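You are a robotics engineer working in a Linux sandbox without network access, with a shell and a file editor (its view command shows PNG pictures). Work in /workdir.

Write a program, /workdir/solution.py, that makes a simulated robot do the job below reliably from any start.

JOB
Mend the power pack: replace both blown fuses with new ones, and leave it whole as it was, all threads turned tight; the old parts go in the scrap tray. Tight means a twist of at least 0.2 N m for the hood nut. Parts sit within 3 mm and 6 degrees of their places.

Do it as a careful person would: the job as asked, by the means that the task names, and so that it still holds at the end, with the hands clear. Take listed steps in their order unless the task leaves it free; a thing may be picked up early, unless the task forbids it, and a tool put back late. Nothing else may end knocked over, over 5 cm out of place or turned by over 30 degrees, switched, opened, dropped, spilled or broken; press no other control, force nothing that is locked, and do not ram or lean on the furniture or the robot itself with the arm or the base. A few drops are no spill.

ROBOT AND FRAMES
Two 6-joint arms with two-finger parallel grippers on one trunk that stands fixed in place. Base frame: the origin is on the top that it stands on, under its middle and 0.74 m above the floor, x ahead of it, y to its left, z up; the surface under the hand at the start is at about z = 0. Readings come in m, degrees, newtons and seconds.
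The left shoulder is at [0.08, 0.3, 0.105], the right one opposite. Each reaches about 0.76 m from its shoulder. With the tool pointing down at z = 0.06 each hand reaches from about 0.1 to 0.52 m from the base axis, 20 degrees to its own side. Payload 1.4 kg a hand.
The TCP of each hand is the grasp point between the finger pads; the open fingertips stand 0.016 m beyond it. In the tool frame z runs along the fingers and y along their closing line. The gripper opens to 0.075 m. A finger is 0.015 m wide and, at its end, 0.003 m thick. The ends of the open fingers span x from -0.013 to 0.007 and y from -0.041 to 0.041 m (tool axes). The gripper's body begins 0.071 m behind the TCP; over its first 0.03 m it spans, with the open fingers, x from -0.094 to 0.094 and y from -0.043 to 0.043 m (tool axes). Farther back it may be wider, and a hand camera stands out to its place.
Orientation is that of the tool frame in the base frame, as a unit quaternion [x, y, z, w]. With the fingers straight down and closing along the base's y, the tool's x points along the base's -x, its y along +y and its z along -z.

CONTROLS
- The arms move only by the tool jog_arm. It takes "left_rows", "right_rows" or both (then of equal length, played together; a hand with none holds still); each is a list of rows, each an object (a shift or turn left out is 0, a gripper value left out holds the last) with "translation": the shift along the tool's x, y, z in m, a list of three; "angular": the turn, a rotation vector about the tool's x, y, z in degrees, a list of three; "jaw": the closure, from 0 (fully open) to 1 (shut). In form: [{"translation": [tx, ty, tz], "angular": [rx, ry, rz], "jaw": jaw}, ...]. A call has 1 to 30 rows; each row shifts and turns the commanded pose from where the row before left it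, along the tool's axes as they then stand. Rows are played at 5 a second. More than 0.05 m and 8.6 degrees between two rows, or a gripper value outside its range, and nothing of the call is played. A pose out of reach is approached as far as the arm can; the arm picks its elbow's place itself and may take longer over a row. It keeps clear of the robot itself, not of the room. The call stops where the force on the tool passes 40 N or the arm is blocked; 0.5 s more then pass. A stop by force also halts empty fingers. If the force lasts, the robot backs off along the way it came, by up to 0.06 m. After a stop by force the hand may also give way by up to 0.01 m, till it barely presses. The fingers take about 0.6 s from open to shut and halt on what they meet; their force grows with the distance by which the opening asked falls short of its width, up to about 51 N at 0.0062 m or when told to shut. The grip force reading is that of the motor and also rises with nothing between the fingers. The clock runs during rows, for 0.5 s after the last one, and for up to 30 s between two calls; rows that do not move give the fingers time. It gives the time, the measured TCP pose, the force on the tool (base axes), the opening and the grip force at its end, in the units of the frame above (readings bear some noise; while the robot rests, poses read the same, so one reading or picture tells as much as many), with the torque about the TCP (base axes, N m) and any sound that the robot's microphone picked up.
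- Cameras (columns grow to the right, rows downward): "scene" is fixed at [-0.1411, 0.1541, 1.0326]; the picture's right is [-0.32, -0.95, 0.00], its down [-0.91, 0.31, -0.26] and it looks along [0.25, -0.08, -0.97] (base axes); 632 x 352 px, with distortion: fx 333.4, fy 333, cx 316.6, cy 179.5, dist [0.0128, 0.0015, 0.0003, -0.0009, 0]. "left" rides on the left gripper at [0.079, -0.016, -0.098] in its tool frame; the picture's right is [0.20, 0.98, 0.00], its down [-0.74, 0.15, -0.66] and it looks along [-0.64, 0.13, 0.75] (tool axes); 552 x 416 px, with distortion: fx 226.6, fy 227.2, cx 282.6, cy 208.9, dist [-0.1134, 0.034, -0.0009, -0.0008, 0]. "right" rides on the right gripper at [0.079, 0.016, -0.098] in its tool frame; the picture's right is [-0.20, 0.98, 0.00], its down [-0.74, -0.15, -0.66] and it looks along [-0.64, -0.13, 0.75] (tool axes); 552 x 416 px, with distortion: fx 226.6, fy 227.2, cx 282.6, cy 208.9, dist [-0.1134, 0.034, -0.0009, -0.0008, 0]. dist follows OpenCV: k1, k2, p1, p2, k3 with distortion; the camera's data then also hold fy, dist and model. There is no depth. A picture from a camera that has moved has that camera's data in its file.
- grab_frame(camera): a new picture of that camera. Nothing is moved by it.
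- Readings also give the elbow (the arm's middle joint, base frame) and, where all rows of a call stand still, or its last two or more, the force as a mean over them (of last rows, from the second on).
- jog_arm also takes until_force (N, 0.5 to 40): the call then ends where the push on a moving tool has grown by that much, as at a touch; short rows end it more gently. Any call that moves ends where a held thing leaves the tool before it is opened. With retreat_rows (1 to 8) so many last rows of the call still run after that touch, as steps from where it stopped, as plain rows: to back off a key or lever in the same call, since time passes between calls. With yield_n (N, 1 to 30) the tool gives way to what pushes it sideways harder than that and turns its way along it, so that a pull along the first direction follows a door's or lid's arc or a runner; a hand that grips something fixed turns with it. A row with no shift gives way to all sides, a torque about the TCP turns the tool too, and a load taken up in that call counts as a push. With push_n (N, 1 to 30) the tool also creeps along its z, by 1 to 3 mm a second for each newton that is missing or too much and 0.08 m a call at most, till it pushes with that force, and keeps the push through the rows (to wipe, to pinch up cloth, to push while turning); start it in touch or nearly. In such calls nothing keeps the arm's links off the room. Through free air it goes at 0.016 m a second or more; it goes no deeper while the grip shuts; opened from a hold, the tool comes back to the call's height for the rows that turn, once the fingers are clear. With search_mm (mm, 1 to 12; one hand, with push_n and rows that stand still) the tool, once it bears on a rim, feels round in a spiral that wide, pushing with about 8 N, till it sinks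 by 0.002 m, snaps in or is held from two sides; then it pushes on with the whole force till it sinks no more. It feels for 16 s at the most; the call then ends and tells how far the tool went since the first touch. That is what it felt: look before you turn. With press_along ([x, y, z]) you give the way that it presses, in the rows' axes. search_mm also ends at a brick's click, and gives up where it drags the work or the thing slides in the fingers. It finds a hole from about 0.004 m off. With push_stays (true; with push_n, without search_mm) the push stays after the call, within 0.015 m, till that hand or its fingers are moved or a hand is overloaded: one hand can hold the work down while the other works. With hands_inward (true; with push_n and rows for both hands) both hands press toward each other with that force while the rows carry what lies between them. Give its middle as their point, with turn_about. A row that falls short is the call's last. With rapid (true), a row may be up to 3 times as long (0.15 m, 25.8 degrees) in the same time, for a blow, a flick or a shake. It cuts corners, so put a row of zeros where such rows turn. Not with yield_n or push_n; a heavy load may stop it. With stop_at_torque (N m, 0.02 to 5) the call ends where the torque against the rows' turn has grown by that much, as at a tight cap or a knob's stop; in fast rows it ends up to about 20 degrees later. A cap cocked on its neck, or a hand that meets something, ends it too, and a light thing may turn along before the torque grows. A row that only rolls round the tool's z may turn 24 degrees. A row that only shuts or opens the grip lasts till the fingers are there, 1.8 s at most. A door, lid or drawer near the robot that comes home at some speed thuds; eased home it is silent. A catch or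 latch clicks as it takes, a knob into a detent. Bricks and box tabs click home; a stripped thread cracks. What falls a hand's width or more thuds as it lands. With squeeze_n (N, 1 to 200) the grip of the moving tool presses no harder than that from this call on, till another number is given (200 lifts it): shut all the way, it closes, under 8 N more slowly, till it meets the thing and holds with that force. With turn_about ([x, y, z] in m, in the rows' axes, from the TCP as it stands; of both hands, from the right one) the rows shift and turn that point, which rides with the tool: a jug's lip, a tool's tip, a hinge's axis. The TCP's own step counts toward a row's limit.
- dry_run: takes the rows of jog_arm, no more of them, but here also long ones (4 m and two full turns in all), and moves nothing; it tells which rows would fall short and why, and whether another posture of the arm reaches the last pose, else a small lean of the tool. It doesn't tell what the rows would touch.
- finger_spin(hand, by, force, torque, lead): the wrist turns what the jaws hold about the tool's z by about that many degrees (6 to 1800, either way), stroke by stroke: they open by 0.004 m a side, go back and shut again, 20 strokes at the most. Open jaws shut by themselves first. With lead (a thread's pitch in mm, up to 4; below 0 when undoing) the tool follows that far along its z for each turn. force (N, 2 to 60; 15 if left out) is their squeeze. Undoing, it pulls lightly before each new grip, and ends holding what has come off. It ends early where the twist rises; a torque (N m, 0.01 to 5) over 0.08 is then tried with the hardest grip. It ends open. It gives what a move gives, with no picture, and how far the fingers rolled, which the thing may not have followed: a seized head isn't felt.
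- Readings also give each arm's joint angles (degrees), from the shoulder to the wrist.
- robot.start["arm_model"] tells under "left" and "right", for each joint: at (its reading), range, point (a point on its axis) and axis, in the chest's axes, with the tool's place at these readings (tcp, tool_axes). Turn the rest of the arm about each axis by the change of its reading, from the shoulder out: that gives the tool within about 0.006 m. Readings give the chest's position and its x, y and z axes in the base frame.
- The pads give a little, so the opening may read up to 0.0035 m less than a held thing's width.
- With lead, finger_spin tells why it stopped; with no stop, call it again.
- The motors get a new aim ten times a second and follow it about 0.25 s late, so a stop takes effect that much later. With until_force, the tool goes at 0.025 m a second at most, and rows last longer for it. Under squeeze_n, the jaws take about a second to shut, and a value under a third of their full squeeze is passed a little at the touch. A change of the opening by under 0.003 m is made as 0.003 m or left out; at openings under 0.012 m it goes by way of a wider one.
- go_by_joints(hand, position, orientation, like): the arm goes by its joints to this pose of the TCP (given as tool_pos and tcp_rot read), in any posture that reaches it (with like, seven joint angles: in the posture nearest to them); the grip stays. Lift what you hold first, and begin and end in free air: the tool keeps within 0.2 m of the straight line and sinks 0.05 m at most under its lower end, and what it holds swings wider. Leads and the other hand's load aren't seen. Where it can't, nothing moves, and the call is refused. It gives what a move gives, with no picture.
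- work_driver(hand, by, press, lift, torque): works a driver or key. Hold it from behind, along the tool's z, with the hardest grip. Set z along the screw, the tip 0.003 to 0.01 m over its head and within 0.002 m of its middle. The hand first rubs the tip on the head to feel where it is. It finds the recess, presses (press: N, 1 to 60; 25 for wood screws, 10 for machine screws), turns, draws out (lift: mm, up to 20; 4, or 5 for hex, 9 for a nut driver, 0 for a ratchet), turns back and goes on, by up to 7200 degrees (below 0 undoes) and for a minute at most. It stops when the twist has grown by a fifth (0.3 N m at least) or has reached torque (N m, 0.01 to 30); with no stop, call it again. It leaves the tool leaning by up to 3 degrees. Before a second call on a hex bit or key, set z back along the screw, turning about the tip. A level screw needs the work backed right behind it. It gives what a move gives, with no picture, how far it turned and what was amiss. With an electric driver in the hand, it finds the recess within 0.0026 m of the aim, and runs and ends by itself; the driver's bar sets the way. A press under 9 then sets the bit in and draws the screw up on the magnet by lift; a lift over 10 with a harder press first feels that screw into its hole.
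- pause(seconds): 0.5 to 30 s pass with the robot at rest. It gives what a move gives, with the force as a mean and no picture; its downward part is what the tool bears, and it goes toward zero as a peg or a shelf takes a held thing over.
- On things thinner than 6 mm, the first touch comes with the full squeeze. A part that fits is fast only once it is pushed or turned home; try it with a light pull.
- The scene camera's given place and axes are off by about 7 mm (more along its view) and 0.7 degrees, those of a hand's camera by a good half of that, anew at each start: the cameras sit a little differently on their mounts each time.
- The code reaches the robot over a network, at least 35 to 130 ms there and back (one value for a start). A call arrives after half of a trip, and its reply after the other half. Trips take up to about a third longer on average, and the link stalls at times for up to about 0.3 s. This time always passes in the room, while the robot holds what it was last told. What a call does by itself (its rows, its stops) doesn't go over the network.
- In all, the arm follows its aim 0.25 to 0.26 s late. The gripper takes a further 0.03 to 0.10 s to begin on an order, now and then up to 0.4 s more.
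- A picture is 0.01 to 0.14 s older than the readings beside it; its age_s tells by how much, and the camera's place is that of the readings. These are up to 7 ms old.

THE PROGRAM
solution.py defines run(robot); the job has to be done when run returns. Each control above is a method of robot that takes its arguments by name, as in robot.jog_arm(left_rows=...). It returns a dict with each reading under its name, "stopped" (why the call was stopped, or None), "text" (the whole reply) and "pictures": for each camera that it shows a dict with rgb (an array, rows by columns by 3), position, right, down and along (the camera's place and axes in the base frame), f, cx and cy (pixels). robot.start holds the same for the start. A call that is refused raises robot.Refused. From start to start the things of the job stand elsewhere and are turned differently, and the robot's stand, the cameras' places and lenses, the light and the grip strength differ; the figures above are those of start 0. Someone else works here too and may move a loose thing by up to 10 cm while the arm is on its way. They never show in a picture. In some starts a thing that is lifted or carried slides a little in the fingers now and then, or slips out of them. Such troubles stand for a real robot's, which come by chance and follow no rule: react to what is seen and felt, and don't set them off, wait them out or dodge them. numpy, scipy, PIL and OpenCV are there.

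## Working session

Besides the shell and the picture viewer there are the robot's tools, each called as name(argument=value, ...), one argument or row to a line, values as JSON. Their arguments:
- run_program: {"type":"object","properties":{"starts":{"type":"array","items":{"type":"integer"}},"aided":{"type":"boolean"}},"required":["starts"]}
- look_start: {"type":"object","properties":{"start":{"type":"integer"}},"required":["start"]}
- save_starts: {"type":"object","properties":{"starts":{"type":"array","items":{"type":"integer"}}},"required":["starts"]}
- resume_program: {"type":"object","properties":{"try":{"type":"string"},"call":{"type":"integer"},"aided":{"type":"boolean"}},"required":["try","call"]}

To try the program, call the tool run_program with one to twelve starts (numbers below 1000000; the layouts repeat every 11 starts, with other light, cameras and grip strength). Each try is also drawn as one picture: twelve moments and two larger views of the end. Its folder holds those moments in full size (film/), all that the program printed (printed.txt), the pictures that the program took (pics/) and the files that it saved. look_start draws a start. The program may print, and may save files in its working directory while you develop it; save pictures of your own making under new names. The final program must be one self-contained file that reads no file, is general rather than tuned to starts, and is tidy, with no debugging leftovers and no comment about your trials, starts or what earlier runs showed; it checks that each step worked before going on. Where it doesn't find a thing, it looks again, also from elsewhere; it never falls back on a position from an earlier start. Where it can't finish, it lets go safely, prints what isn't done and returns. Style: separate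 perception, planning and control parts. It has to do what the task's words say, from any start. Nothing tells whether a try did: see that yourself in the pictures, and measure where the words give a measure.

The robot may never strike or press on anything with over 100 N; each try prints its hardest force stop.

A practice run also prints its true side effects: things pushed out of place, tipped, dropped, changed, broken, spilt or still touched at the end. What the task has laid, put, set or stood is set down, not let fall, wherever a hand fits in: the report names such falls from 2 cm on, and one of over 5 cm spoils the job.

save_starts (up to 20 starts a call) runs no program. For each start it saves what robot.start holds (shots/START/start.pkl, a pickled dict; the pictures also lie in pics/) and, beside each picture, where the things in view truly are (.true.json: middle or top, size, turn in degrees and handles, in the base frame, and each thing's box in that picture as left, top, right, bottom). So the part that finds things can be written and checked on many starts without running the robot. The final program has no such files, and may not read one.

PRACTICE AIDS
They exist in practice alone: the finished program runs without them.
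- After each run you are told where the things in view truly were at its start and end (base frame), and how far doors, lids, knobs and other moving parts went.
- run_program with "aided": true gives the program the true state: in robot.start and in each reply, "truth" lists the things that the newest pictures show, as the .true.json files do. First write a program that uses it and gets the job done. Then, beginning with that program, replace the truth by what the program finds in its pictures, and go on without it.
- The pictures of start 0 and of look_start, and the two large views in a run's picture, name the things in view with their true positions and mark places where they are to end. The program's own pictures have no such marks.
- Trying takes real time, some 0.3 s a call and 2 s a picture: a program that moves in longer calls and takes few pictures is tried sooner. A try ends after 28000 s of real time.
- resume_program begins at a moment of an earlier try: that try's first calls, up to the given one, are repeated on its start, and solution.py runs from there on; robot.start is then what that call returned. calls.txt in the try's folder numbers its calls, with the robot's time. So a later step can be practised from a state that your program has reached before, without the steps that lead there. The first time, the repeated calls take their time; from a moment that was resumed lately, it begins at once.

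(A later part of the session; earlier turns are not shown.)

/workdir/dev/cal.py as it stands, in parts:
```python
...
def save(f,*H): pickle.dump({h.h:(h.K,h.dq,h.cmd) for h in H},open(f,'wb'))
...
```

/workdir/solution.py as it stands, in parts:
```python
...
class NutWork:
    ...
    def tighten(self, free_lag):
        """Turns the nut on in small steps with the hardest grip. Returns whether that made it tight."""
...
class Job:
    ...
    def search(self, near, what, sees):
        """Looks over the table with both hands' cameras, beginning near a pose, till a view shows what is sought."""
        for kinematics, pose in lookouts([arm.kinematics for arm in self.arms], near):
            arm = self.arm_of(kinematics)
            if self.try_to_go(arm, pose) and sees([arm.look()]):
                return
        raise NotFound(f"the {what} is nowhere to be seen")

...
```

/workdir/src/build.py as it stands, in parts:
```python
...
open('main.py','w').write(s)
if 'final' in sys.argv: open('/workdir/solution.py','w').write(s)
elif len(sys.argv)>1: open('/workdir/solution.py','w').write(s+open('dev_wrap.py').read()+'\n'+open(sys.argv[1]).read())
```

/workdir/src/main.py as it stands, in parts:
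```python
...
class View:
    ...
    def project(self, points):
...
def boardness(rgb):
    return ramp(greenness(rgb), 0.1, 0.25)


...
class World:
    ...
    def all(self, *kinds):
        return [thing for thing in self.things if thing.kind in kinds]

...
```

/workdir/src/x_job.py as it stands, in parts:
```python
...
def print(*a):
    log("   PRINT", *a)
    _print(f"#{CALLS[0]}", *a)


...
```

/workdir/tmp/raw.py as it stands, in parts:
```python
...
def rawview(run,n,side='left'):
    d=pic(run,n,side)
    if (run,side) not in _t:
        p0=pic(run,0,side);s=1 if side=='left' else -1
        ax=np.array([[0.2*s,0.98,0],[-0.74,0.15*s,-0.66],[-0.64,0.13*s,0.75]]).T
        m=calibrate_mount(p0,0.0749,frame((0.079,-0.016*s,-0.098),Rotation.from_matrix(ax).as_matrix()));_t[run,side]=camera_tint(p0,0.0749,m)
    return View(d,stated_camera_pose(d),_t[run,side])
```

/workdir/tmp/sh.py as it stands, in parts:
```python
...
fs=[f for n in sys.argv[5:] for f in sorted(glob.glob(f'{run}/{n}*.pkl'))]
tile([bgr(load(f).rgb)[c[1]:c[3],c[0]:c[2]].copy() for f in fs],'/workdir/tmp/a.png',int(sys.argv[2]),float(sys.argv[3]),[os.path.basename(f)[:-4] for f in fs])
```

run_program(
  starts=[155,156,157,158,159,160,161,162,163,164,165,166],
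  aided=false,
)

```text
start 155: the program ran to its end; ended at 895 s after 575 calls; force stops 0; side effects: none; picture: runs/063_start155/film.png
truly, at the start (base frame, m): power pack hood middle [0.135, -0.06, 0.082], turned -90.0 degrees; new fuse middle [0.013, 0.094, 0.015], turned 46.0 degrees; new fuse middle [0.114, 0.076, 0.005], turned -61.0 degrees; hood nut middle [0.135, 0.012, 0.097], turned -90.0 degrees; hood nut middle [0.135, -0.132, 0.097], turned -90.0 degrees; scrap tray top [0.19, 0.155, 0.004], turned -90.0 degrees; scrap tray middle [0.19, 0.155, 0.011], turned -90.0 degrees; nail brush middle [0.46, 0.62, 0.137], turned -10.0 degrees; power pack leaflet middle [0.4, -0.181, 0.133], turned -105.0 degrees; safety goggles middle [0.3, 0.66, 0.157], turned -75.0 degrees; cross screwdriver middle [0.62, 0.64, 0.135], turned -70.0 degrees; power pack chassis middle [0.135, -0.06, 0.051], turned -90.0 degrees; fuse rest middle [0.025, 0.108, 0.011], turned -120.0 degrees
truly, at the end (base frame, m): power pack hood middle [0.136, -0.06, 0.082], turned -90.0 degrees; hood nut middle [0.135, 0.012, 0.097], turned -47.0 degrees; hood nut middle [0.135, -0.132, 0.097], turned -28.0 degrees; blown fuse middle [0.191, 0.18, 0.009], turned -59.0 degrees; blown fuse middle [0.194, 0.129, 0.009], turned 1.0 degrees; scrap tray top [0.19, 0.155, 0.004], turned -90.0 degrees; power pack leaflet middle [0.4, -0.181, 0.133], turned -105.0 degrees; scrap tray middle [0.19, 0.155, 0.011], turned -90.0 degrees; safety goggles middle [0.3, 0.66, 0.157], turned -75.0 degrees; power pack chassis middle [0.135, -0.06, 0.051], turned -90.0 degrees; nail brush middle [0.46, 0.62, 0.137], turned -10.0 degrees; fuse rest middle [0.026, 0.109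, 0.011], turned -121.0 degrees
The power pack is mended.

start 156: the program ran to its end; ended at 902 s after 581 calls; force stops 0; side effects: none; picture: runs/063_start156/film.png
truly, at the start (base frame, m): power pack hood middle [0.135, -0.06, 0.082], turned -90.0 degrees; new fuse middle [0.126, 0.053, 0.005], turned 0.0 degrees; new fuse middle [0.265, -0.063, 0.005], turned -125.0 degrees; hood nut middle [0.135, 0.012, 0.097], turned -90.0 degrees; hood nut middle [0.135, -0.132, 0.097], turned -90.0 degrees; scrap tray top [0.19, 0.155, 0.004], turned -90.0 degrees; power pack leaflet middle [0.451, -0.097, 0.133], turned -89.0 degrees; scrap tray middle [0.19, 0.155, 0.011], turned -90.0 degrees; power pack chassis middle [0.135, -0.06, 0.051], turned -90.0 degrees; nail brush middle [0.46, 0.62, 0.137], turned -10.0 degrees; safety goggles middle [0.3, 0.66, 0.157], turned -75.0 degrees; fuse rest middle [0.065, 0.145, 0.011], turned -90.0 degrees; cross screwdriver middle [0.62, 0.64, 0.135], turned -70.0 degrees
truly, at the end (base frame, m): power pack hood middle [0.135, -0.059, 0.082], turned -91.0 degrees; hood nut middle [0.135, 0.012, 0.097], turned -40.0 degrees; hood nut middle [0.135, -0.132, 0.097], turned -74.0 degrees; blown fuse middle [0.187, 0.181, 0.009], turned -90.0 degrees; blown fuse middle [0.192, 0.135, 0.009], turned 0.0 degrees; scrap tray top [0.19, 0.155, 0.004], turned -90.0 degrees; scrap tray middle [0.19, 0.155, 0.011], turned -90.0 degrees; safety goggles middle [0.3, 0.66, 0.157], turned -75.0 degrees; fuse rest middle [0.065, 0.145, 0.011], turned -90.0 degrees; power pack leaflet middle [0.451, -0.097, 0.133], turned -89.0 degrees; nail brush middle [0.46, 0.62, 0.137], turned -10.0 degrees; power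 pack chassis middle [0.135, -0.06, 0.051], turned -90.0 degrees
The power pack is mended.

start 157: the program ran to its end; ended at 951 s after 604 calls; force stops 0; side effects: none; picture: runs/063_start157/film.png
truly, at the start (base frame, m): power pack hood middle [0.135, -0.06, 0.082], turned -90.0 degrees; new fuse middle [0.245, -0.027, 0.005], turned -121.0 degrees; new fuse middle [-0.022, 0.178, 0.005], turned -136.0 degrees; hood nut middle [0.135, 0.012, 0.097], turned -90.0 degrees; hood nut middle [0.135, -0.132, 0.097], turned -90.0 degrees; scrap tray top [0.19, 0.155, 0.004], turned -90.0 degrees; power pack leaflet middle [0.449, -0.09, 0.133], turned -85.0 degrees; scrap tray middle [0.19, 0.155, 0.011], turned -90.0 degrees; power pack chassis middle [0.135, -0.06, 0.051], turned -90.0 degrees; nail brush middle [0.46, 0.62, 0.137], turned -10.0 degrees; fuse rest middle [0.065, 0.145, 0.011], turned -90.0 degrees; cross screwdriver middle [0.62, 0.64, 0.135], turned -70.0 degrees
truly, at the end (base frame, m): power pack hood middle [0.135, -0.06, 0.082], turned -90.0 degrees; hood nut middle [0.135, 0.012, 0.097], turned -34.0 degrees; hood nut middle [0.135, -0.132, 0.097], turned -27.0 degrees; blown fuse middle [0.187, 0.182, 0.009], turned -90.0 degrees; blown fuse middle [0.192, 0.132, 0.009], turned 0.0 degrees; scrap tray top [0.19, 0.155, 0.004], turned -90.0 degrees; scrap tray middle [0.19, 0.155, 0.011], turned -90.0 degrees; fuse rest middle [0.065, 0.145, 0.011], turned -90.0 degrees; power pack leaflet middle [0.449, -0.09, 0.133], turned -85.0 degrees; power pack chassis middle [0.135, -0.06, 0.051], turned -90.0 degrees
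The power pack is mended.

start 158: the program ran to its end; ended at 1064 s after 665 calls; force stops 0; side effects: none; picture: runs/063_start158/film.png
truly, at the start (base frame, m): power pack hood middle [0.135, -0.06, 0.082], turned -90.0 degrees; new fuse middle [0.218, 0.065, 0.005], turned -172.0 degrees; new fuse middle [0.039, -0.117, 0.005], turned -156.0 degrees; hood nut middle [0.135, 0.012, 0.097], turned -90.0 degrees; hood nut middle [0.135, -0.132, 0.097], turned -90.0 degrees; scrap tray top [0.19, 0.155, 0.004], turned -90.0 degrees; scrap tray middle [0.19, 0.155, 0.011], turned -90.0 degrees; nail brush middle [0.46, 0.62, 0.137], turned -10.0 degrees; power pack leaflet middle [0.411, -0.056, 0.133], turned -98.0 degrees; fuse rest middle [0.065, 0.145, 0.011], turned -90.0 degrees; safety goggles middle [0.3, 0.66, 0.157], turned -75.0 degrees; cross screwdriver middle [0.62, 0.64, 0.135], turned -70.0 degrees; power pack chassis middle [0.135, -0.06, 0.051], turned -90.0 degrees
truly, at the end (base frame, m): power pack hood middle [0.136, -0.059, 0.082], turned -90.0 degrees; hood nut middle [0.135, 0.012, 0.097], turned -66.0 degrees; hood nut middle [0.135, -0.132, 0.097], turned -76.0 degrees; blown fuse middle [0.191, 0.179, 0.009], turned -60.0 degrees; blown fuse middle [0.19, 0.132, 0.009], turned 0.0 degrees; scrap tray top [0.19, 0.155, 0.004], turned -90.0 degrees; scrap tray middle [0.19, 0.155, 0.011], turned -90.0 degrees; safety goggles middle [0.3, 0.66, 0.157], turned -75.0 degrees; fuse rest middle [0.065, 0.145, 0.011], turned -90.0 degrees; power pack leaflet middle [0.411, -0.056, 0.133], turned -98.0 degrees; power pack chassis middle [0.135, -0.06, 0.051], turned -90.0 degrees
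The power pack is mended.

start 159: the program ran to its end; ended at 900 s after 565 calls; force stops 0; side effects: none; picture: runs/063_start159/film.png
truly, at the start (base frame, m): power pack hood middle [0.135, -0.06, 0.082], turned -90.0 degrees; new fuse middle [0.105, 0.092, 0.005], turned 162.0 degrees; new fuse middle [-0.012, 0.201, 0.005], turned 103.0 degrees; hood nut middle [0.135, 0.012, 0.097], turned -90.0 degrees; hood nut middle [0.135, -0.132, 0.097], turned -90.0 degrees; scrap tray top [0.19, 0.155, 0.004], turned -90.0 degrees; power pack leaflet middle [0.433, -0.06, 0.133], turned -75.0 degrees; scrap tray middle [0.19, 0.155, 0.011], turned -90.0 degrees; power pack chassis middle [0.135, -0.06, 0.051], turned -90.0 degrees; nail brush middle [0.46, 0.62, 0.137], turned -10.0 degrees; fuse rest middle [0.065, 0.145, 0.011], turned -90.0 degrees; cross screwdriver middle [0.62, 0.64, 0.135], turned -70.0 degrees
truly, at the end (base frame, m): power pack hood middle [0.136, -0.06, 0.082], turned -90.0 degrees; hood nut middle [0.135, 0.012, 0.097], turned -44.0 degrees; hood nut middle [0.135, -0.132, 0.097], turned -63.0 degrees; blown fuse middle [0.195, 0.177, 0.009], turned -60.0 degrees; blown fuse middle [0.191, 0.133, 0.009], turned -30.0 degrees; scrap tray top [0.19, 0.155, 0.004], turned -90.0 degrees; scrap tray middle [0.19, 0.155, 0.011], turned -90.0 degrees; fuse rest middle [0.065, 0.145, 0.011], turned -90.0 degrees; power pack chassis middle [0.135, -0.06, 0.051], turned -90.0 degrees; power pack leaflet middle [0.433, -0.06, 0.133], turned -75.0 degrees
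The power pack is mended.

start 160: the program ran to its end; ended at 997 s after 669 calls; force stops 0; side effects: none; picture: runs/063_start160/film.png
truly, at the start (base frame, m): power pack hood middle [0.135, -0.06, 0.082], turned -90.0 degrees; new fuse middle [0.0, 0.2, 0.005], turned 114.0 degrees; new fuse middle [0.1, 0.066, 0.005], turned 141.0 degrees; hood nut middle [0.135, 0.012, 0.097], turned -90.0 degrees; hood nut middle [0.135, -0.132, 0.097], turned -90.0 degrees; scrap tray top [0.19, 0.155, 0.004], turned -90.0 degrees; scrap tray middle [0.19, 0.155, 0.011], turned -90.0 degrees; power pack leaflet middle [0.454, -0.019, 0.133], turned -76.0 degrees; nail brush middle [0.46, 0.62, 0.137], turned -10.0 degrees; power pack chassis middle [0.135, -0.06, 0.051], turned -90.0 degrees; fuse rest middle [0.065, 0.145, 0.011], turned -90.0 degrees; cross screwdriver middle [0.62, 0.64, 0.135], turned -70.0 degrees
truly, at the end (base frame, m): power pack hood middle [0.135, -0.059, 0.082], turned -90.0 degrees; hood nut middle [0.135, 0.012, 0.097], turned -119.0 degrees; hood nut middle [0.135, -0.132, 0.097], turned -28.0 degrees; blown fuse middle [0.189, 0.178, 0.009], turned -60.0 degrees; blown fuse middle [0.191, 0.134, 0.009], turned 0.0 degrees; scrap tray top [0.19, 0.155, 0.004], turned -90.0 degrees; scrap tray middle [0.19, 0.155, 0.011], turned -90.0 degrees; fuse rest middle [0.065, 0.145, 0.011], turned -90.0 degrees; power pack chassis middle [0.135, -0.06, 0.051], turned -90.0 degrees; power pack leaflet middle [0.454, -0.019, 0.133], turned -76.0 degrees
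Trying to put the hood back: the hood slipped out of the fingers.
The power pack is mended.

start 161: the program ran to its end; ended at 939 s after 607 calls; force stops 0; side effects: none; picture: runs/063_start161/film.png
truly, at the start (base frame, m): power pack hood middle [0.135, -0.06, 0.082], turned -90.0 degrees; new fuse middle [0.255, -0.035, 0.005], turned 23.0 degrees; new fuse middle [0.092, 0.106, 0.005], turned 86.0 degrees; hood nut middle [0.135, 0.012, 0.097], turned -90.0 degrees; hood nut middle [0.135, -0.132, 0.097], turned -90.0 degrees; scrap tray top [0.19, 0.155, 0.004], turned -90.0 degrees; power pack leaflet middle [0.428, -0.133, 0.133], turned -81.0 degrees; scrap tray middle [0.19, 0.155, 0.011], turned -90.0 degrees; power pack chassis middle [0.135, -0.06, 0.051], turned -90.0 degrees; nail brush middle [0.46, 0.62, 0.137], turned -10.0 degrees; fuse rest middle [0.056, 0.157, 0.011], turned -88.0 degrees; cross screwdriver middle [0.62, 0.64, 0.135], turned -70.0 degrees
truly, at the end (base frame, m): power pack hood middle [0.136, -0.06, 0.082], turned -90.0 degrees; hood nut middle [0.135, 0.012, 0.097], turned -38.0 degrees; hood nut middle [0.135, -0.132, 0.097], turned -26.0 degrees; blown fuse middle [0.19, 0.181, 0.009], turned -90.0 degrees; blown fuse middle [0.192, 0.131, 0.009], turned 0.0 degrees; scrap tray top [0.19, 0.155, 0.004], turned -90.0 degrees; scrap tray middle [0.19, 0.155, 0.011], turned -90.0 degrees; power pack leaflet middle [0.428, -0.133, 0.133], turned -81.0 degrees; fuse rest middle [0.055, 0.159, 0.011], turned -86.0 degrees; power pack chassis middle [0.135, -0.06, 0.051], turned -90.0 degrees
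Trying to take the second nut off: the nut slipped out of the fingers.
Trying to take the second nut off: the nut sits on the pack.
The power pack is mended.

start 162: the program ran to its end; ended at 934 s after 597 calls; force stops 0; side effects: none; picture: runs/063_start162/film.png
truly, at the start (base frame, m): power pack hood middle [0.135, -0.06, 0.082], turned -90.0 degrees; new fuse middle [0.249, -0.067, 0.005], turned 140.0 degrees; new fuse middle [-0.037, 0.131, 0.005], turned -71.0 degrees; hood nut middle [0.135, 0.012, 0.097], turned -90.0 degrees; hood nut middle [0.135, -0.132, 0.097], turned -90.0 degrees; scrap tray top [0.19, 0.155, 0.004], turned -90.0 degrees; scrap tray middle [0.19, 0.155, 0.011], turned -90.0 degrees; power pack leaflet middle [0.427, -0.035, 0.133], turned -89.0 degrees; power pack chassis middle [0.135, -0.06, 0.051], turned -90.0 degrees; nail brush middle [0.46, 0.62, 0.137], turned -10.0 degrees; fuse rest middle [0.065, 0.145, 0.011], turned -90.0 degrees; cross screwdriver middle [0.62, 0.64, 0.135], turned -70.0 degrees
truly, at the end (base frame, m): power pack hood middle [0.136, -0.06, 0.082], turned -90.0 degrees; hood nut middle [0.135, 0.012, 0.097], turned -117.0 degrees; hood nut middle [0.135, -0.132, 0.097], turned 14.0 degrees; blown fuse middle [0.197, 0.177, 0.009], turned -60.0 degrees; blown fuse middle [0.193, 0.131, 0.009], turned -30.0 degrees; scrap tray top [0.19, 0.155, 0.004], turned -90.0 degrees; scrap tray middle [0.19, 0.155, 0.011], turned -90.0 degrees; fuse rest middle [0.065, 0.145, 0.011], turned -90.0 degrees; power pack chassis middle [0.135, -0.06, 0.051], turned -90.0 degrees; power pack leaflet middle [0.427, -0.035, 0.133], turned -89.0 degrees
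The power pack is mended.

start 163: the program ran to its end; ended at 912 s after 583 calls; force stops 0; side effects: none; picture: runs/063_start163/film.png
truly, at the start (base frame, m): power pack hood middle [0.135, -0.06, 0.082], turned -90.0 degrees; new fuse middle [-0.024, 0.161, 0.005], turned 96.0 degrees; new fuse middle [-0.045, 0.121, 0.005], turned -61.0 degrees; hood nut middle [0.135, 0.012, 0.097], turned -90.0 degrees; hood nut middle [0.135, -0.132, 0.097], turned -90.0 degrees; scrap tray top [0.19, 0.155, 0.004], turned -90.0 degrees; power pack leaflet middle [0.416, -0.146, 0.133], turned -85.0 degrees; scrap tray middle [0.19, 0.155, 0.011], turned -90.0 degrees; power pack chassis middle [0.135, -0.06, 0.051], turned -90.0 degrees; nail brush middle [0.46, 0.62, 0.137], turned -10.0 degrees; fuse rest middle [0.063, 0.155, 0.011], turned -86.0 degrees; safety goggles middle [0.3, 0.66, 0.157], turned -75.0 degrees; cross screwdriver middle [0.62, 0.64, 0.135], turned -70.0 degrees
truly, at the end (base frame, m): power pack hood middle [0.134, -0.06, 0.082], turned -90.0 degrees; hood nut middle [0.135, 0.012, 0.097], turned -44.0 degrees; hood nut middle [0.134, -0.132, 0.097], turned -31.0 degrees; blown fuse middle [0.189, 0.183, 0.009], turned -90.0 degrees; blown fuse middle [0.193, 0.134, 0.009], turned 0.0 degrees; scrap tray top [0.19, 0.155, 0.004], turned -90.0 degrees; scrap tray middle [0.19, 0.155, 0.011], turned -90.0 degrees; power pack leaflet middle [0.416, -0.146, 0.133], turned -85.0 degrees; safety goggles middle [0.3, 0.66, 0.157], turned -75.0 degrees; fuse rest middle [0.063, 0.155, 0.011], turned -86.0 degrees; nail brush middle [0.46, 0.62, 0.137], turned -10.0 degrees; power pack chassis middle [0.135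, -0.06, 0.051], turned -90.0 degrees
The power pack is mended.

start 164: the program ran to its end; ended at 937 s after 574 calls; force stops 0; side effects: none; picture: runs/063_start164/film.png
truly, at the start (base frame, m): power pack hood middle [0.135, -0.06, 0.082], turned -90.0 degrees; new fuse middle [0.09, 0.081, 0.005], turned 167.0 degrees; new fuse middle [-0.034, 0.08, 0.005], turned -161.0 degrees; hood nut middle [0.135, 0.012, 0.097], turned -90.0 degrees; hood nut middle [0.135, -0.132, 0.097], turned -90.0 degrees; scrap tray top [0.19, 0.155, 0.004], turned -90.0 degrees; power pack leaflet middle [0.375, -0.04, 0.133], turned -93.0 degrees; scrap tray middle [0.19, 0.155, 0.011], turned -90.0 degrees; nail brush middle [0.46, 0.62, 0.137], turned -10.0 degrees; power pack chassis middle [0.135, -0.06, 0.051], turned -90.0 degrees; safety goggles middle [0.3, 0.66, 0.157], turned -75.0 degrees; cross screwdriver middle [0.62, 0.64, 0.135], turned -70.0 degrees; fuse rest middle [-0.006, 0.159, 0.011], turned -104.0 degrees
truly, at the end (base frame, m): power pack hood middle [0.135, -0.06, 0.082], turned -91.0 degrees; hood nut middle [0.135, 0.012, 0.097], turned -98.0 degrees; hood nut middle [0.134, -0.132, 0.097], turned -107.0 degrees; blown fuse middle [0.188, 0.181, 0.009], turned -90.0 degrees; blown fuse middle [0.191, 0.132, 0.009], turned 0.0 degrees; scrap tray top [0.19, 0.155, 0.004], turned -90.0 degrees; scrap tray middle [0.19, 0.155, 0.011], turned -90.0 degrees; safety goggles middle [0.3, 0.66, 0.157], turned -75.0 degrees; power pack chassis middle [0.134, -0.06, 0.051], turned -90.0 degrees; nail brush middle [0.46, 0.62, 0.137], turned -10.0 degrees; power pack leaflet middle [0.375, -0.04, 0.133], turned -93.0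 degrees; fuse rest middle [-0.006, 0.159, 0.011], turned -104.0 degrees
Trying to screw the first nut tight: the nut has slid in the fingers.
The power pack is mended.

start 165: the program ran to its end; ended at 1090 s after 710 calls; force stops 0; side effects: none; picture: runs/063_start165/film.png
truly, at the start (base frame, m): power pack hood middle [0.135, -0.06, 0.082], turned -90.0 degrees; new fuse middle [0.0, 0.119, 0.005], turned -70.0 degrees; new fuse middle [0.125, -0.19, 0.005], turned 124.0 degrees; hood nut middle [0.135, 0.012, 0.097], turned -90.0 degrees; hood nut middle [0.135, -0.132, 0.097], turned -90.0 degrees; scrap tray top [0.19, 0.155, 0.004], turned -90.0 degrees; scrap tray middle [0.19, 0.155, 0.011], turned -90.0 degrees; power pack leaflet middle [0.43, -0.016, 0.133], turned -107.0 degrees; nail brush middle [0.46, 0.62, 0.137], turned -10.0 degrees; power pack chassis middle [0.135, -0.06, 0.051], turned -90.0 degrees; safety goggles middle [0.3, 0.66, 0.157], turned -75.0 degrees; fuse rest middle [0.065, 0.145, 0.011], turned -90.0 degrees; cross screwdriver middle [0.62, 0.64, 0.135], turned -70.0 degrees
truly, at the end (base frame, m): power pack hood middle [0.135, -0.059, 0.082], turned -90.0 degrees; hood nut middle [0.135, 0.012, 0.097], turned -59.0 degrees; hood nut middle [0.134, -0.132, 0.097], turned -111.0 degrees; blown fuse middle [0.189, 0.178, 0.009], turned -60.0 degrees; blown fuse middle [0.188, 0.133, 0.009], turned 0.0 degrees; scrap tray top [0.19, 0.155, 0.004], turned -90.0 degrees; scrap tray middle [0.19, 0.155, 0.011], turned -90.0 degrees; safety goggles middle [0.3, 0.66, 0.157], turned -75.0 degrees; fuse rest middle [0.065, 0.145, 0.011], turned -90.0 degrees; nail brush middle [0.46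, 0.62, 0.137], turned -10.0 degrees; power pack chassis middle [0.135, -0.06, 0.051], turned -90.0 degrees; power pack leaflet middle [0.43, -0.016, 0.133], turned -107.0 degrees
The power pack is mended.

start 166: the program ran to its end; ended at 1043 s after 637 calls; force stops 0; side effects: none; picture: runs/063_start166/film.png
truly, at the start (base frame, m): power pack hood middle [0.135, -0.06, 0.082], turned -90.0 degrees; new fuse middle [0.013, 0.094, 0.015], turned 46.0 degrees; new fuse middle [0.114, 0.076, 0.005], turned -61.0 degrees; hood nut middle [0.135, 0.012, 0.097], turned -90.0 degrees; hood nut middle [0.135, -0.132, 0.097], turned -90.0 degrees; scrap tray top [0.19, 0.155, 0.004], turned -90.0 degrees; scrap tray middle [0.19, 0.155, 0.011], turned -90.0 degrees; nail brush middle [0.46, 0.62, 0.137], turned -10.0 degrees; power pack leaflet middle [0.4, -0.181, 0.133], turned -105.0 degrees; safety goggles middle [0.3, 0.66, 0.157], turned -75.0 degrees; cross screwdriver middle [0.62, 0.64, 0.135], turned -70.0 degrees; power pack chassis middle [0.135, -0.06, 0.051], turned -90.0 degrees; fuse rest middle [0.025, 0.108, 0.011], turned -120.0 degrees
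truly, at the end (base frame, m): power pack hood middle [0.134, -0.06, 0.082], turned -90.0 degrees; hood nut middle [0.135, 0.012, 0.097], turned -44.0 degrees; hood nut middle [0.134, -0.132, 0.097], turned -28.0 degrees; blown fuse middle [0.19, 0.183, 0.009], turned -90.0 degrees; blown fuse middle [0.192, 0.134, 0.009], turned 0.0 degrees; scrap tray top [0.19, 0.155, 0.004], turned -90.0 degrees; power pack leaflet middle [0.4, -0.181, 0.133], turned -105.0 degrees; scrap tray middle [0.19, 0.155, 0.011], turned -90.0 degrees; safety goggles middle [0.3, 0.66, 0.157], turned -75.0 degrees; power pack chassis middle [0.135, -0.06, 0.051], turned -90.0 degrees; nail brush middle [0.46, 0.62, 0.137], turned -10.0 degrees; fuse rest middle [0.025, 0.105, 0.011], turned -121.0 degrees
Trying to fit the first new fuse: the fuse has slid in the fingers.
The power pack is mended.
```

View /workdir/runs/063_start160/film.png

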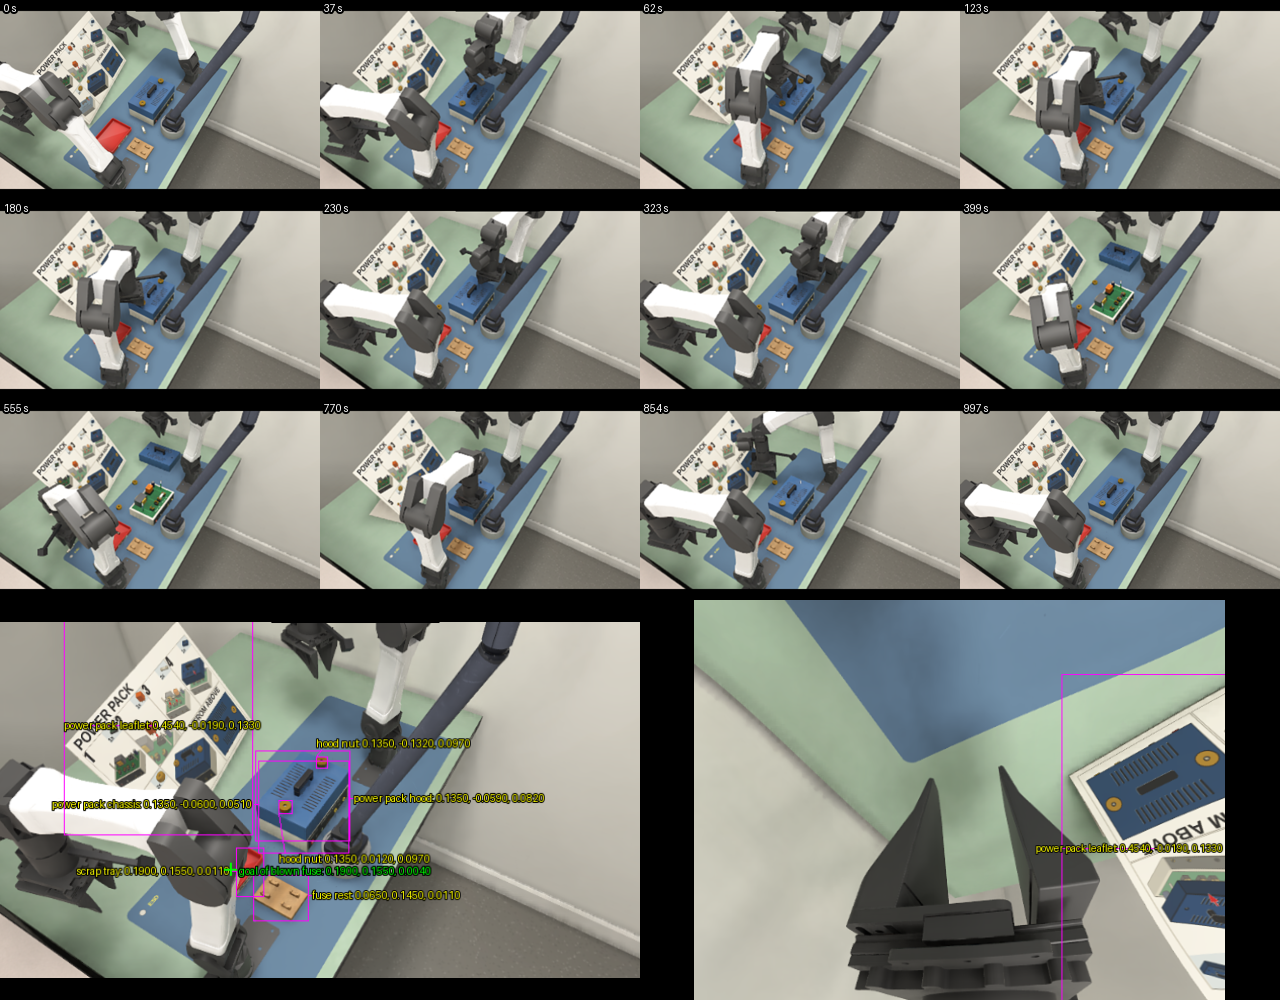

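```bash
cd /workdir/runs/063_start160; ls; ls pics | wc -l; ls pics | tail -8; tail -25 calls.txt | cut -c1-260; cat /workdir/tmp/raw.py; sed -n '/^class NutWork/,/^class ClipWork/p' /workdir/src/p4_control.py | head -150
```

```text
calls.txt
film
film.png
pics
printed.txt
solution.py
172
631_right.json
631_right.png
647_right.json
647_right.png
651_right.json
651_right.png
653_right.json
653_right.png
645 959.5 s jog_arm
646 962.9 s jog_arm
647 963.7 s jog_arm
648 965.1 s jog_arm
649 968.8 s jog_arm
650 969.8 s jog_arm
651 973.3 s jog_arm
652 974.0 s jog_arm
653 975.4 s jog_arm
654 978.2 s jog_arm
655 979.1 s jog_arm
656 981.6 s jog_arm
657 982.4 s jog_arm
658 983.2 s jog_arm
659 984.2 s jog_arm
660 985.0 s jog_arm
661 985.8 s jog_arm
662 986.5 s jog_arm
663 987.5 s jog_arm
664 988.6 s jog_arm
665 989.4 s jog_arm
666 990.2 s jog_arm
667 991.6 s jog_arm
668 991.7 s dry_run
669 996.8 s jog_arm
from ld import *
from PIL import Image
def pic(run,n,side):
    f='/workdir/runs/%s/pics/%03d_%s'%(run,n,side)
    d=json.load(open(f+'.json'));d['rgb']=np.array(Image.open(f+'.png').convert('RGB'));return d
_t={}
def rawview(run,n,side='left'):
    d=pic(run,n,side)
    if (run,side) not in _t:
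        p0=pic(run,0,side);s=1 if side=='left' else -1
        ax=np.array([[0.2*s,0.98,0],[-0.74,0.15*s,-0.66],[-0.64,0.13*s,0.75]]).T
        m=calibrate_mount(p0,0.0749,frame((0.079,-0.016*s,-0.098),Rotation.from_matrix(ax).as_matrix()));_t[run,side]=camera_tint(p0,0.0749,m)
    return View(d,stated_camera_pose(d),_t[run,side])
class NutWork:
    """Turns a nut on its stud, stroke by stroke. The nut's pose follows the thread."""

    OPENING, SQUEEZE, DEPTH = 0.04, 30, 0.012
    TIGHT_LAG = 2.9  # beyond the lag of free turning; the wrist gives about 7 degrees per N m

    def __init__(self, arm, nut, middle):
        self.arm, self.nut = arm, nut
        self.low, self.high = stroke_range(arm.kinematics, middle)
        self.axis, self.height = middle[:2].copy(), middle[2]
        self.hold = frame(self.DEPTH * Z, turn(180 * X))

    @property
    def yaw(self):
        middle = (self.low + self.high) / 2
        return middle + wrapped(yaw_of(self.arm.pose) - 180 - middle)

    def tool(self, yaw, above=0.0):
        return level((*self.axis, self.height + above), yaw + 180) @ inverse(self.hold)

    def swing(self, to, above, **options):
        yaws = np.linspace(self.yaw, to, 2 + int(abs(to - self.yaw) / 18))[1:]
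        return self.arm.play([self.arm.aim_for(self.tool(yaw, above)) for yaw in yaws], rapid=True, **options)

    def stroke(self, to, above=0.0, **options):
        """Turns the gripped nut. Returns by how many turns, and whether that went to its end."""
        start = self.yaw
        done = self.swing(to, above, **options)
        turns = (self.yaw - start) / 360
        self.height = np.clip(self.height + turns * THREAD_PITCH, NUT_SEATED, NUT_FREE)
        self.nut.pose = level((*self.axis, self.height))
        return abs(turns), done

    def regrip(self, yaw, squeeze):
        self.arm.release(self.OPENING, "pack")
        self.hold = frame(self.DEPTH * Z, turn(180 * X))
        self.swing(yaw, 0.001)
        self.arm.settle(self.tool(yaw, 0.001), tolerance=0.0012)
        self.arm.grip(squeeze)
        check_width(self.arm, 2 * NUT_RADIUS, "nut")

    def comes_up(self):
        """Pulls lightly at the gripped nut."""
        start = self.arm.pose
        self.arm.press(shifted(start, 0.011 * Z))
        if self.arm.pose[2, 3] - start[2, 3] > 0.0055:
            return True
        self.arm.press(start)
        return False

    def undo(self):
        """Ends with the nut in the fingers, just over the stud."""
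        turned_by = 0.0
        while turned_by < 10:
            self.regrip(self.low, self.SQUEEZE)
            turned_by += self.stroke(self.high, 0.001)[0]
            if self.height > NUT_FREE - 0.001 and self.comes_up():
                return self.arm.carry(self.nut, self.hold)
        raise Trouble("the nut doesn't come off")

    def start_thread(self):
        """Sets the held nut over the stud's tip, feeling around for it if it doesn't drop on at once."""
        arm, yaw, stud = self.arm, self.yaw, self.axis
        self.hold = arm.hold
        for aside in feeling_round((0.0013, 6), (0.0026, 12)):
            self.axis = stud + aside[:2]
            arm.settle(self.tool(yaw, 0.009), tolerance=0.0005)
            arm.press(self.tool(yaw, -0.005), step=0.003)
            if arm.pose[2, 3] < self.tool(yaw, 0.0025)[2, 3]:
                self.axis = (stud + self.axis) / 2
                arm.held, self.nut.place = None, "pack"
                return
            arm.move(self.tool(yaw, 0.009))
        raise Trouble("the nut doesn't go onto its stud")

    def tighten(self, free_lag):
        """Turns the nut on in small steps with the hardest grip. Returns whether that made it tight."""
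        self.regrip(self.yaw + 30 * ((self.high - self.yaw) // 30), 200)
        start, most = self.yaw, 0.0
        for step in range(1, 17):
            self.arm.press(self.tool(start - 4 * step))
            most = max(most, -self.arm.twist() - free_lag)
            if most > self.TIGHT_LAG or step > 8 and most < 0.8:
                break
        return most > 0.75 * self.TIGHT_LAG

    def do_up(self):
        """Runs the gripped nut down and tightens it. Returns whether it got as far as its seat."""
        turned_by, lags = 0.0, []
        while turned_by < 9:
            turns, free = self.stroke(self.low, -0.003 if turned_by < 1.5 else -0.0005, stop_at_torque=0.15)
            turned_by += turns
            lag = -self.arm.twist()
            if free and lag < 1.5 + min(lags, default=lag):
                lags.append(lag)
            elif self.tighten(np.median(lags or [0.6])):
                self.arm.release(self.OPENING)
                return self.height < NUT_SEATED + 1.5 * THREAD_PITCH
            self.regrip(self.high, self.SQUEEZE)
        raise Trouble("the nut doesn't get tight")


class ClipWork:
```

```bash
cd /workdir/tmp; cat > v63.py <<'E'
from raw import *
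import glob,os,cv2
tiles=[]
for s in range(155,167):
    run='063_start%d'%s
    fs=sorted(glob.glob('/workdir/runs/%s/pics/*_right.png'%run)+glob.glob('/workdir/runs/%s/pics/*_left.png'%run))
    best=None
    for f in reversed(fs):
        n,side=os.path.basename(f)[:-4].split('_');n=int(n)
        v=rawview(run,n,side)
        pts=np.array([[0.107,-0.031,0.045],[0.107,-0.089,0.045]])
        uv=v.project(pts)
        if not np.all((uv>20)&(uv<[530,396])): continue
        if np.linalg.norm(v.eye-pts.mean(0))>0.26: continue
        b=boardness(v.rgb)
        c=uv.mean(0).astype(int)
        win=b[max(0,c[1]-70):c[1]+70,max(0,c[0]-70):c[0]+70]
        if (win>0.5).mean()>0.18:
            best=(f,c,n,side);break
    if best is None: print(s,'none');continue
    f,c,n,side=best
    im=np.array(Image.open(f).convert('RGB'))
    im=cv2.copyMakeBorder(im,100,100,100,100,cv2.BORDER_CONSTANT)
    t=cv2.resize(im[c[1]+100-90:c[1]+100+90,c[0]+100-90:c[0]+100+90],(380,380),interpolation=cv2.INTER_CUBIC)
    cv2.putText(t,'%d call %d %s'%(s,n,side),(5,20),0,0.6,(255,255,0),2)
    tiles.append(t)
while len(tiles)%4: tiles.append(np.zeros_like(tiles[0]))
Image.fromarray(np.vstack([np.hstack(tiles[i:i+4]) for i in range(0,len(tiles),4)])).save('/workdir/tmp/a.png')
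E
python3 v63.py
```

```text
(no output)
```

View /workdir/tmp/a.png

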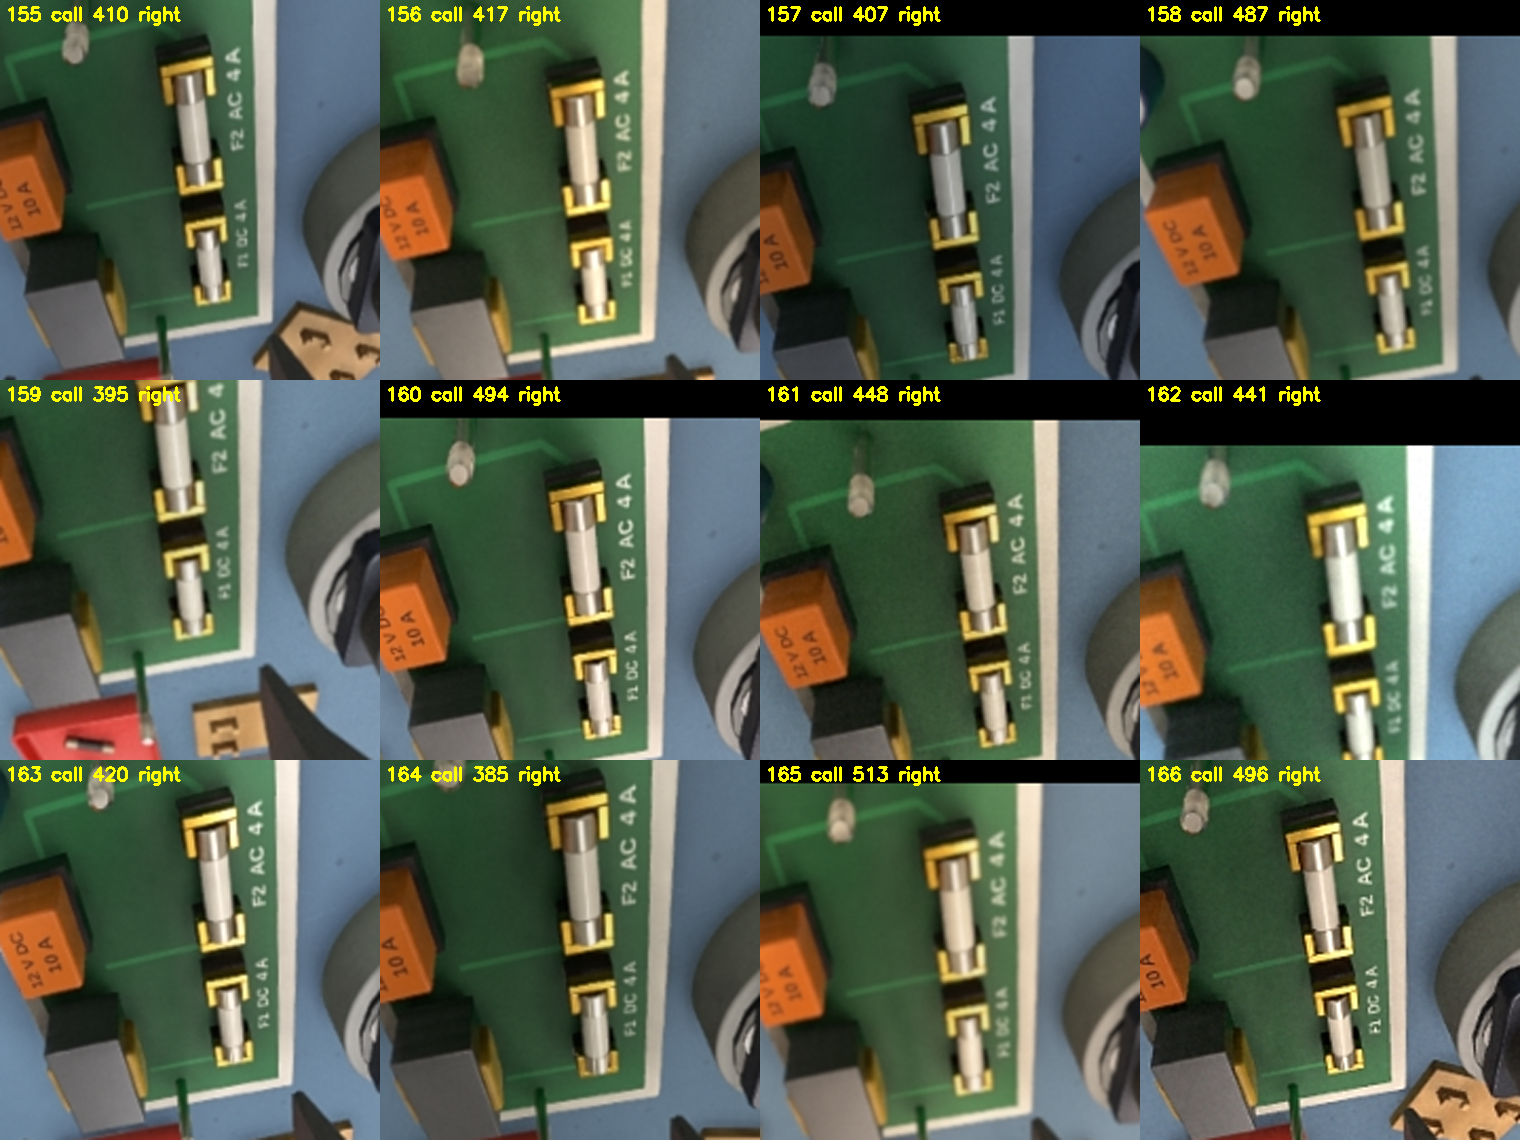

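```bash
cd /workdir/runs; cat ../src/dev_wrap.py | head -70; for d in $(ls -d 05[0-9]_* 060_* 2>/dev/null | awk -F_ '!s[$1]++'); do echo $d $(wc -l < $d/printed.txt) $(sed -n '/def tighten/,/def do_up/p' $d/solution.py | md5sum | cut -c1-8) $(grep -c "TIGHT_LAG = 2.9" $d/solution.py); done; sed -n '/def tighten/,/def do_up/p' ../solution.py | md5sum | cut -c1-8
```

```text
# ---------------------------------------------------------------- development wrapper
import glob, os, pickle, time, traceback
np.set_printoptions(precision=4, suppress=True, linewidth=200)
CALLS = [0]
TRUTH = [None]
STEP_START = [0]


def log(*a):
    with open("log.txt", "a") as f:
        f.write(" ".join(map(str, a)) + "\n")


def P(pose):
    if pose is None:
        return "None"
    return "(%.1f %.1f %.1f | yaw %.1f tilt %.1f)" % (*(pose[:3, 3] * 1e3), yaw_of(pose), min(tilt_of(pose), 180 - tilt_of(pose)))


class Proxy:
    def __init__(self, robot):
        self._r = robot
        self.start, self.Refused = robot.start, robot.Refused
        TRUTH[0] = robot.start.get("truth")

    def __getattr__(self, name):
        def call(**kw):
            r = getattr(self._r, name)(**kw)
            CALLS[0] += 1
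            STEP_START[0] += name == "dry_run"
            if CALLS[0] > STEP_START[0] + 260:
                raise RuntimeError("too many calls in this step")
            self.last = r
            if r.get("truth") is not None:
                TRUTH[0] = r["truth"]
            if name == "dry_run" and "fall short" in r["text"]:
                log("   dry:", r["text"][:110])
            return r
        return call


_play, _look = Arm.play, Arm.look


def play(self, aims, opening=None, **options):
    import sys
    names, f = [], sys._getframe(1)
    while f is not None and len(names) < 4:
        if not f.f_code.co_name.startswith(("<", "_wrapped")):
            names.append(f.f_code.co_name)
        f = f.f_back
    try:
        return _play(self, aims, opening, **options)
    finally:
        r, s = self.robot.last, self.side
        f1 = lambda v: " ".join("%.1f" % x for x in v)
        p = self.pose
        log(f"#{CALLS[0]} {s[0]} {'<'.join(names[:3])} {len(aims)} ({f1(p[:3, 3] * 1e3)} y{wrapped(yaw_of(p) - 180):.0f} t{180 - tilt_of(p):.1f}) lag", f1((aims[-1][:3, 3] - self.read[:3, 3]) * 1e3),
            "/ %.1f" % turn_between(self.read, aims[-1])[2], "Fz", r[s + "_force"][2], "Tz", r[s + "_ft_torque"][2], "w%.1f g%.0f" % (self.opening * 1e3, r[s + "_grasp_force"]),
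            r["stopped"] or "", r.get("heard", ""))


def look(self):
    import sys
    view = _look(self)
    r = self.robot.last
    tag = sys._getframe(1).f_code.co_name
    view.truth, view.name = r.get("truth"), f"{CALLS[0]:03d}_{self.side[0]}_{tag}"
050_start100 1 2c929ab2 1
051_start55 14 2c929ab2 1
052_start55 6 2c929ab2 1
053_start66 10 2c929ab2 1
054_start74 4 2c929ab2 1
055_start120 1 2c929ab2 1
056_start130 8 2c929ab2 1
057_start130 2 2c929ab2 1
058_start131 1 2c929ab2 1
059_start77 4 2c929ab2 1
060_start88 11 2c929ab2 1
2c929ab2
```

```bash
cd /workdir/runs; ls -d 05*/log.txt 04*/log.txt 2>/dev/null | wc -l; python3 - <<'E'
import glob,re,hashlib
import numpy as np
ref=re.search(r'def tighten.*?def do_up',open('/workdir/solution.py').read(),re.S).group()
rows=[]
for f in sorted(glob.glob('/workdir/runs/0[3-6]*/log.txt')):
    src=open(f.replace('log.txt','solution.py')).read()
    m=re.search(r'def tighten.*?def do_up',src,re.S)
    if not m or m.group()!=ref: continue
    L=open(f).read().splitlines()
    cur=[];free=[]
    for i,l in enumerate(L+['']):
        m=re.search(r'press<tighten.* / (\S+) Fz \S+ Tz (\S+)',l)
        if m: cur.append((float(m[1]),float(m[2])));continue
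        if cur and l.startswith('#'):
            nxt=l
            if 'release<do_up' in nxt: rows.append((f.split('/')[3],max(abs(t) for _,t in cur),cur[0][1],max(abs(a) for a,_ in cur),len(cur)))
            cur=[]
a=np.array([r[1:] for r in rows])
print(len(rows),'tightenings in',len({r[0] for r in rows}),'tries')
if len(a):
    print('peak |Tz| min/med/max',np.percentile(a[:,0],[0,50,100]),' lag',np.percentile(a[:,2],[0,50,100]))
    print(sorted(rows,key=lambda r:r[1])[:5])
E
```

```text
79
39 tightenings in 21 tries
peak |Tz| min/med/max [0.26 0.39 0.6 ]  lag [2.9 3.4 4.1]
[('040_start7', 0.26, 0.2, 2.9, 2), ('049_start60', 0.26, 0.22, 3.4, 2), ('049_start58', 0.3, 0.26, 3.1, 2), ('049_start57', 0.31, 0.24, 3.5, 2), ('049_start55', 0.32, 0.32, 3.0, 2)]
```

```bash
cd /workdir; cmp solution.py runs/063_start166/solution.py && echo "solution.py is the file that was tried"
```

```text
solution.py is the file that was tried
```

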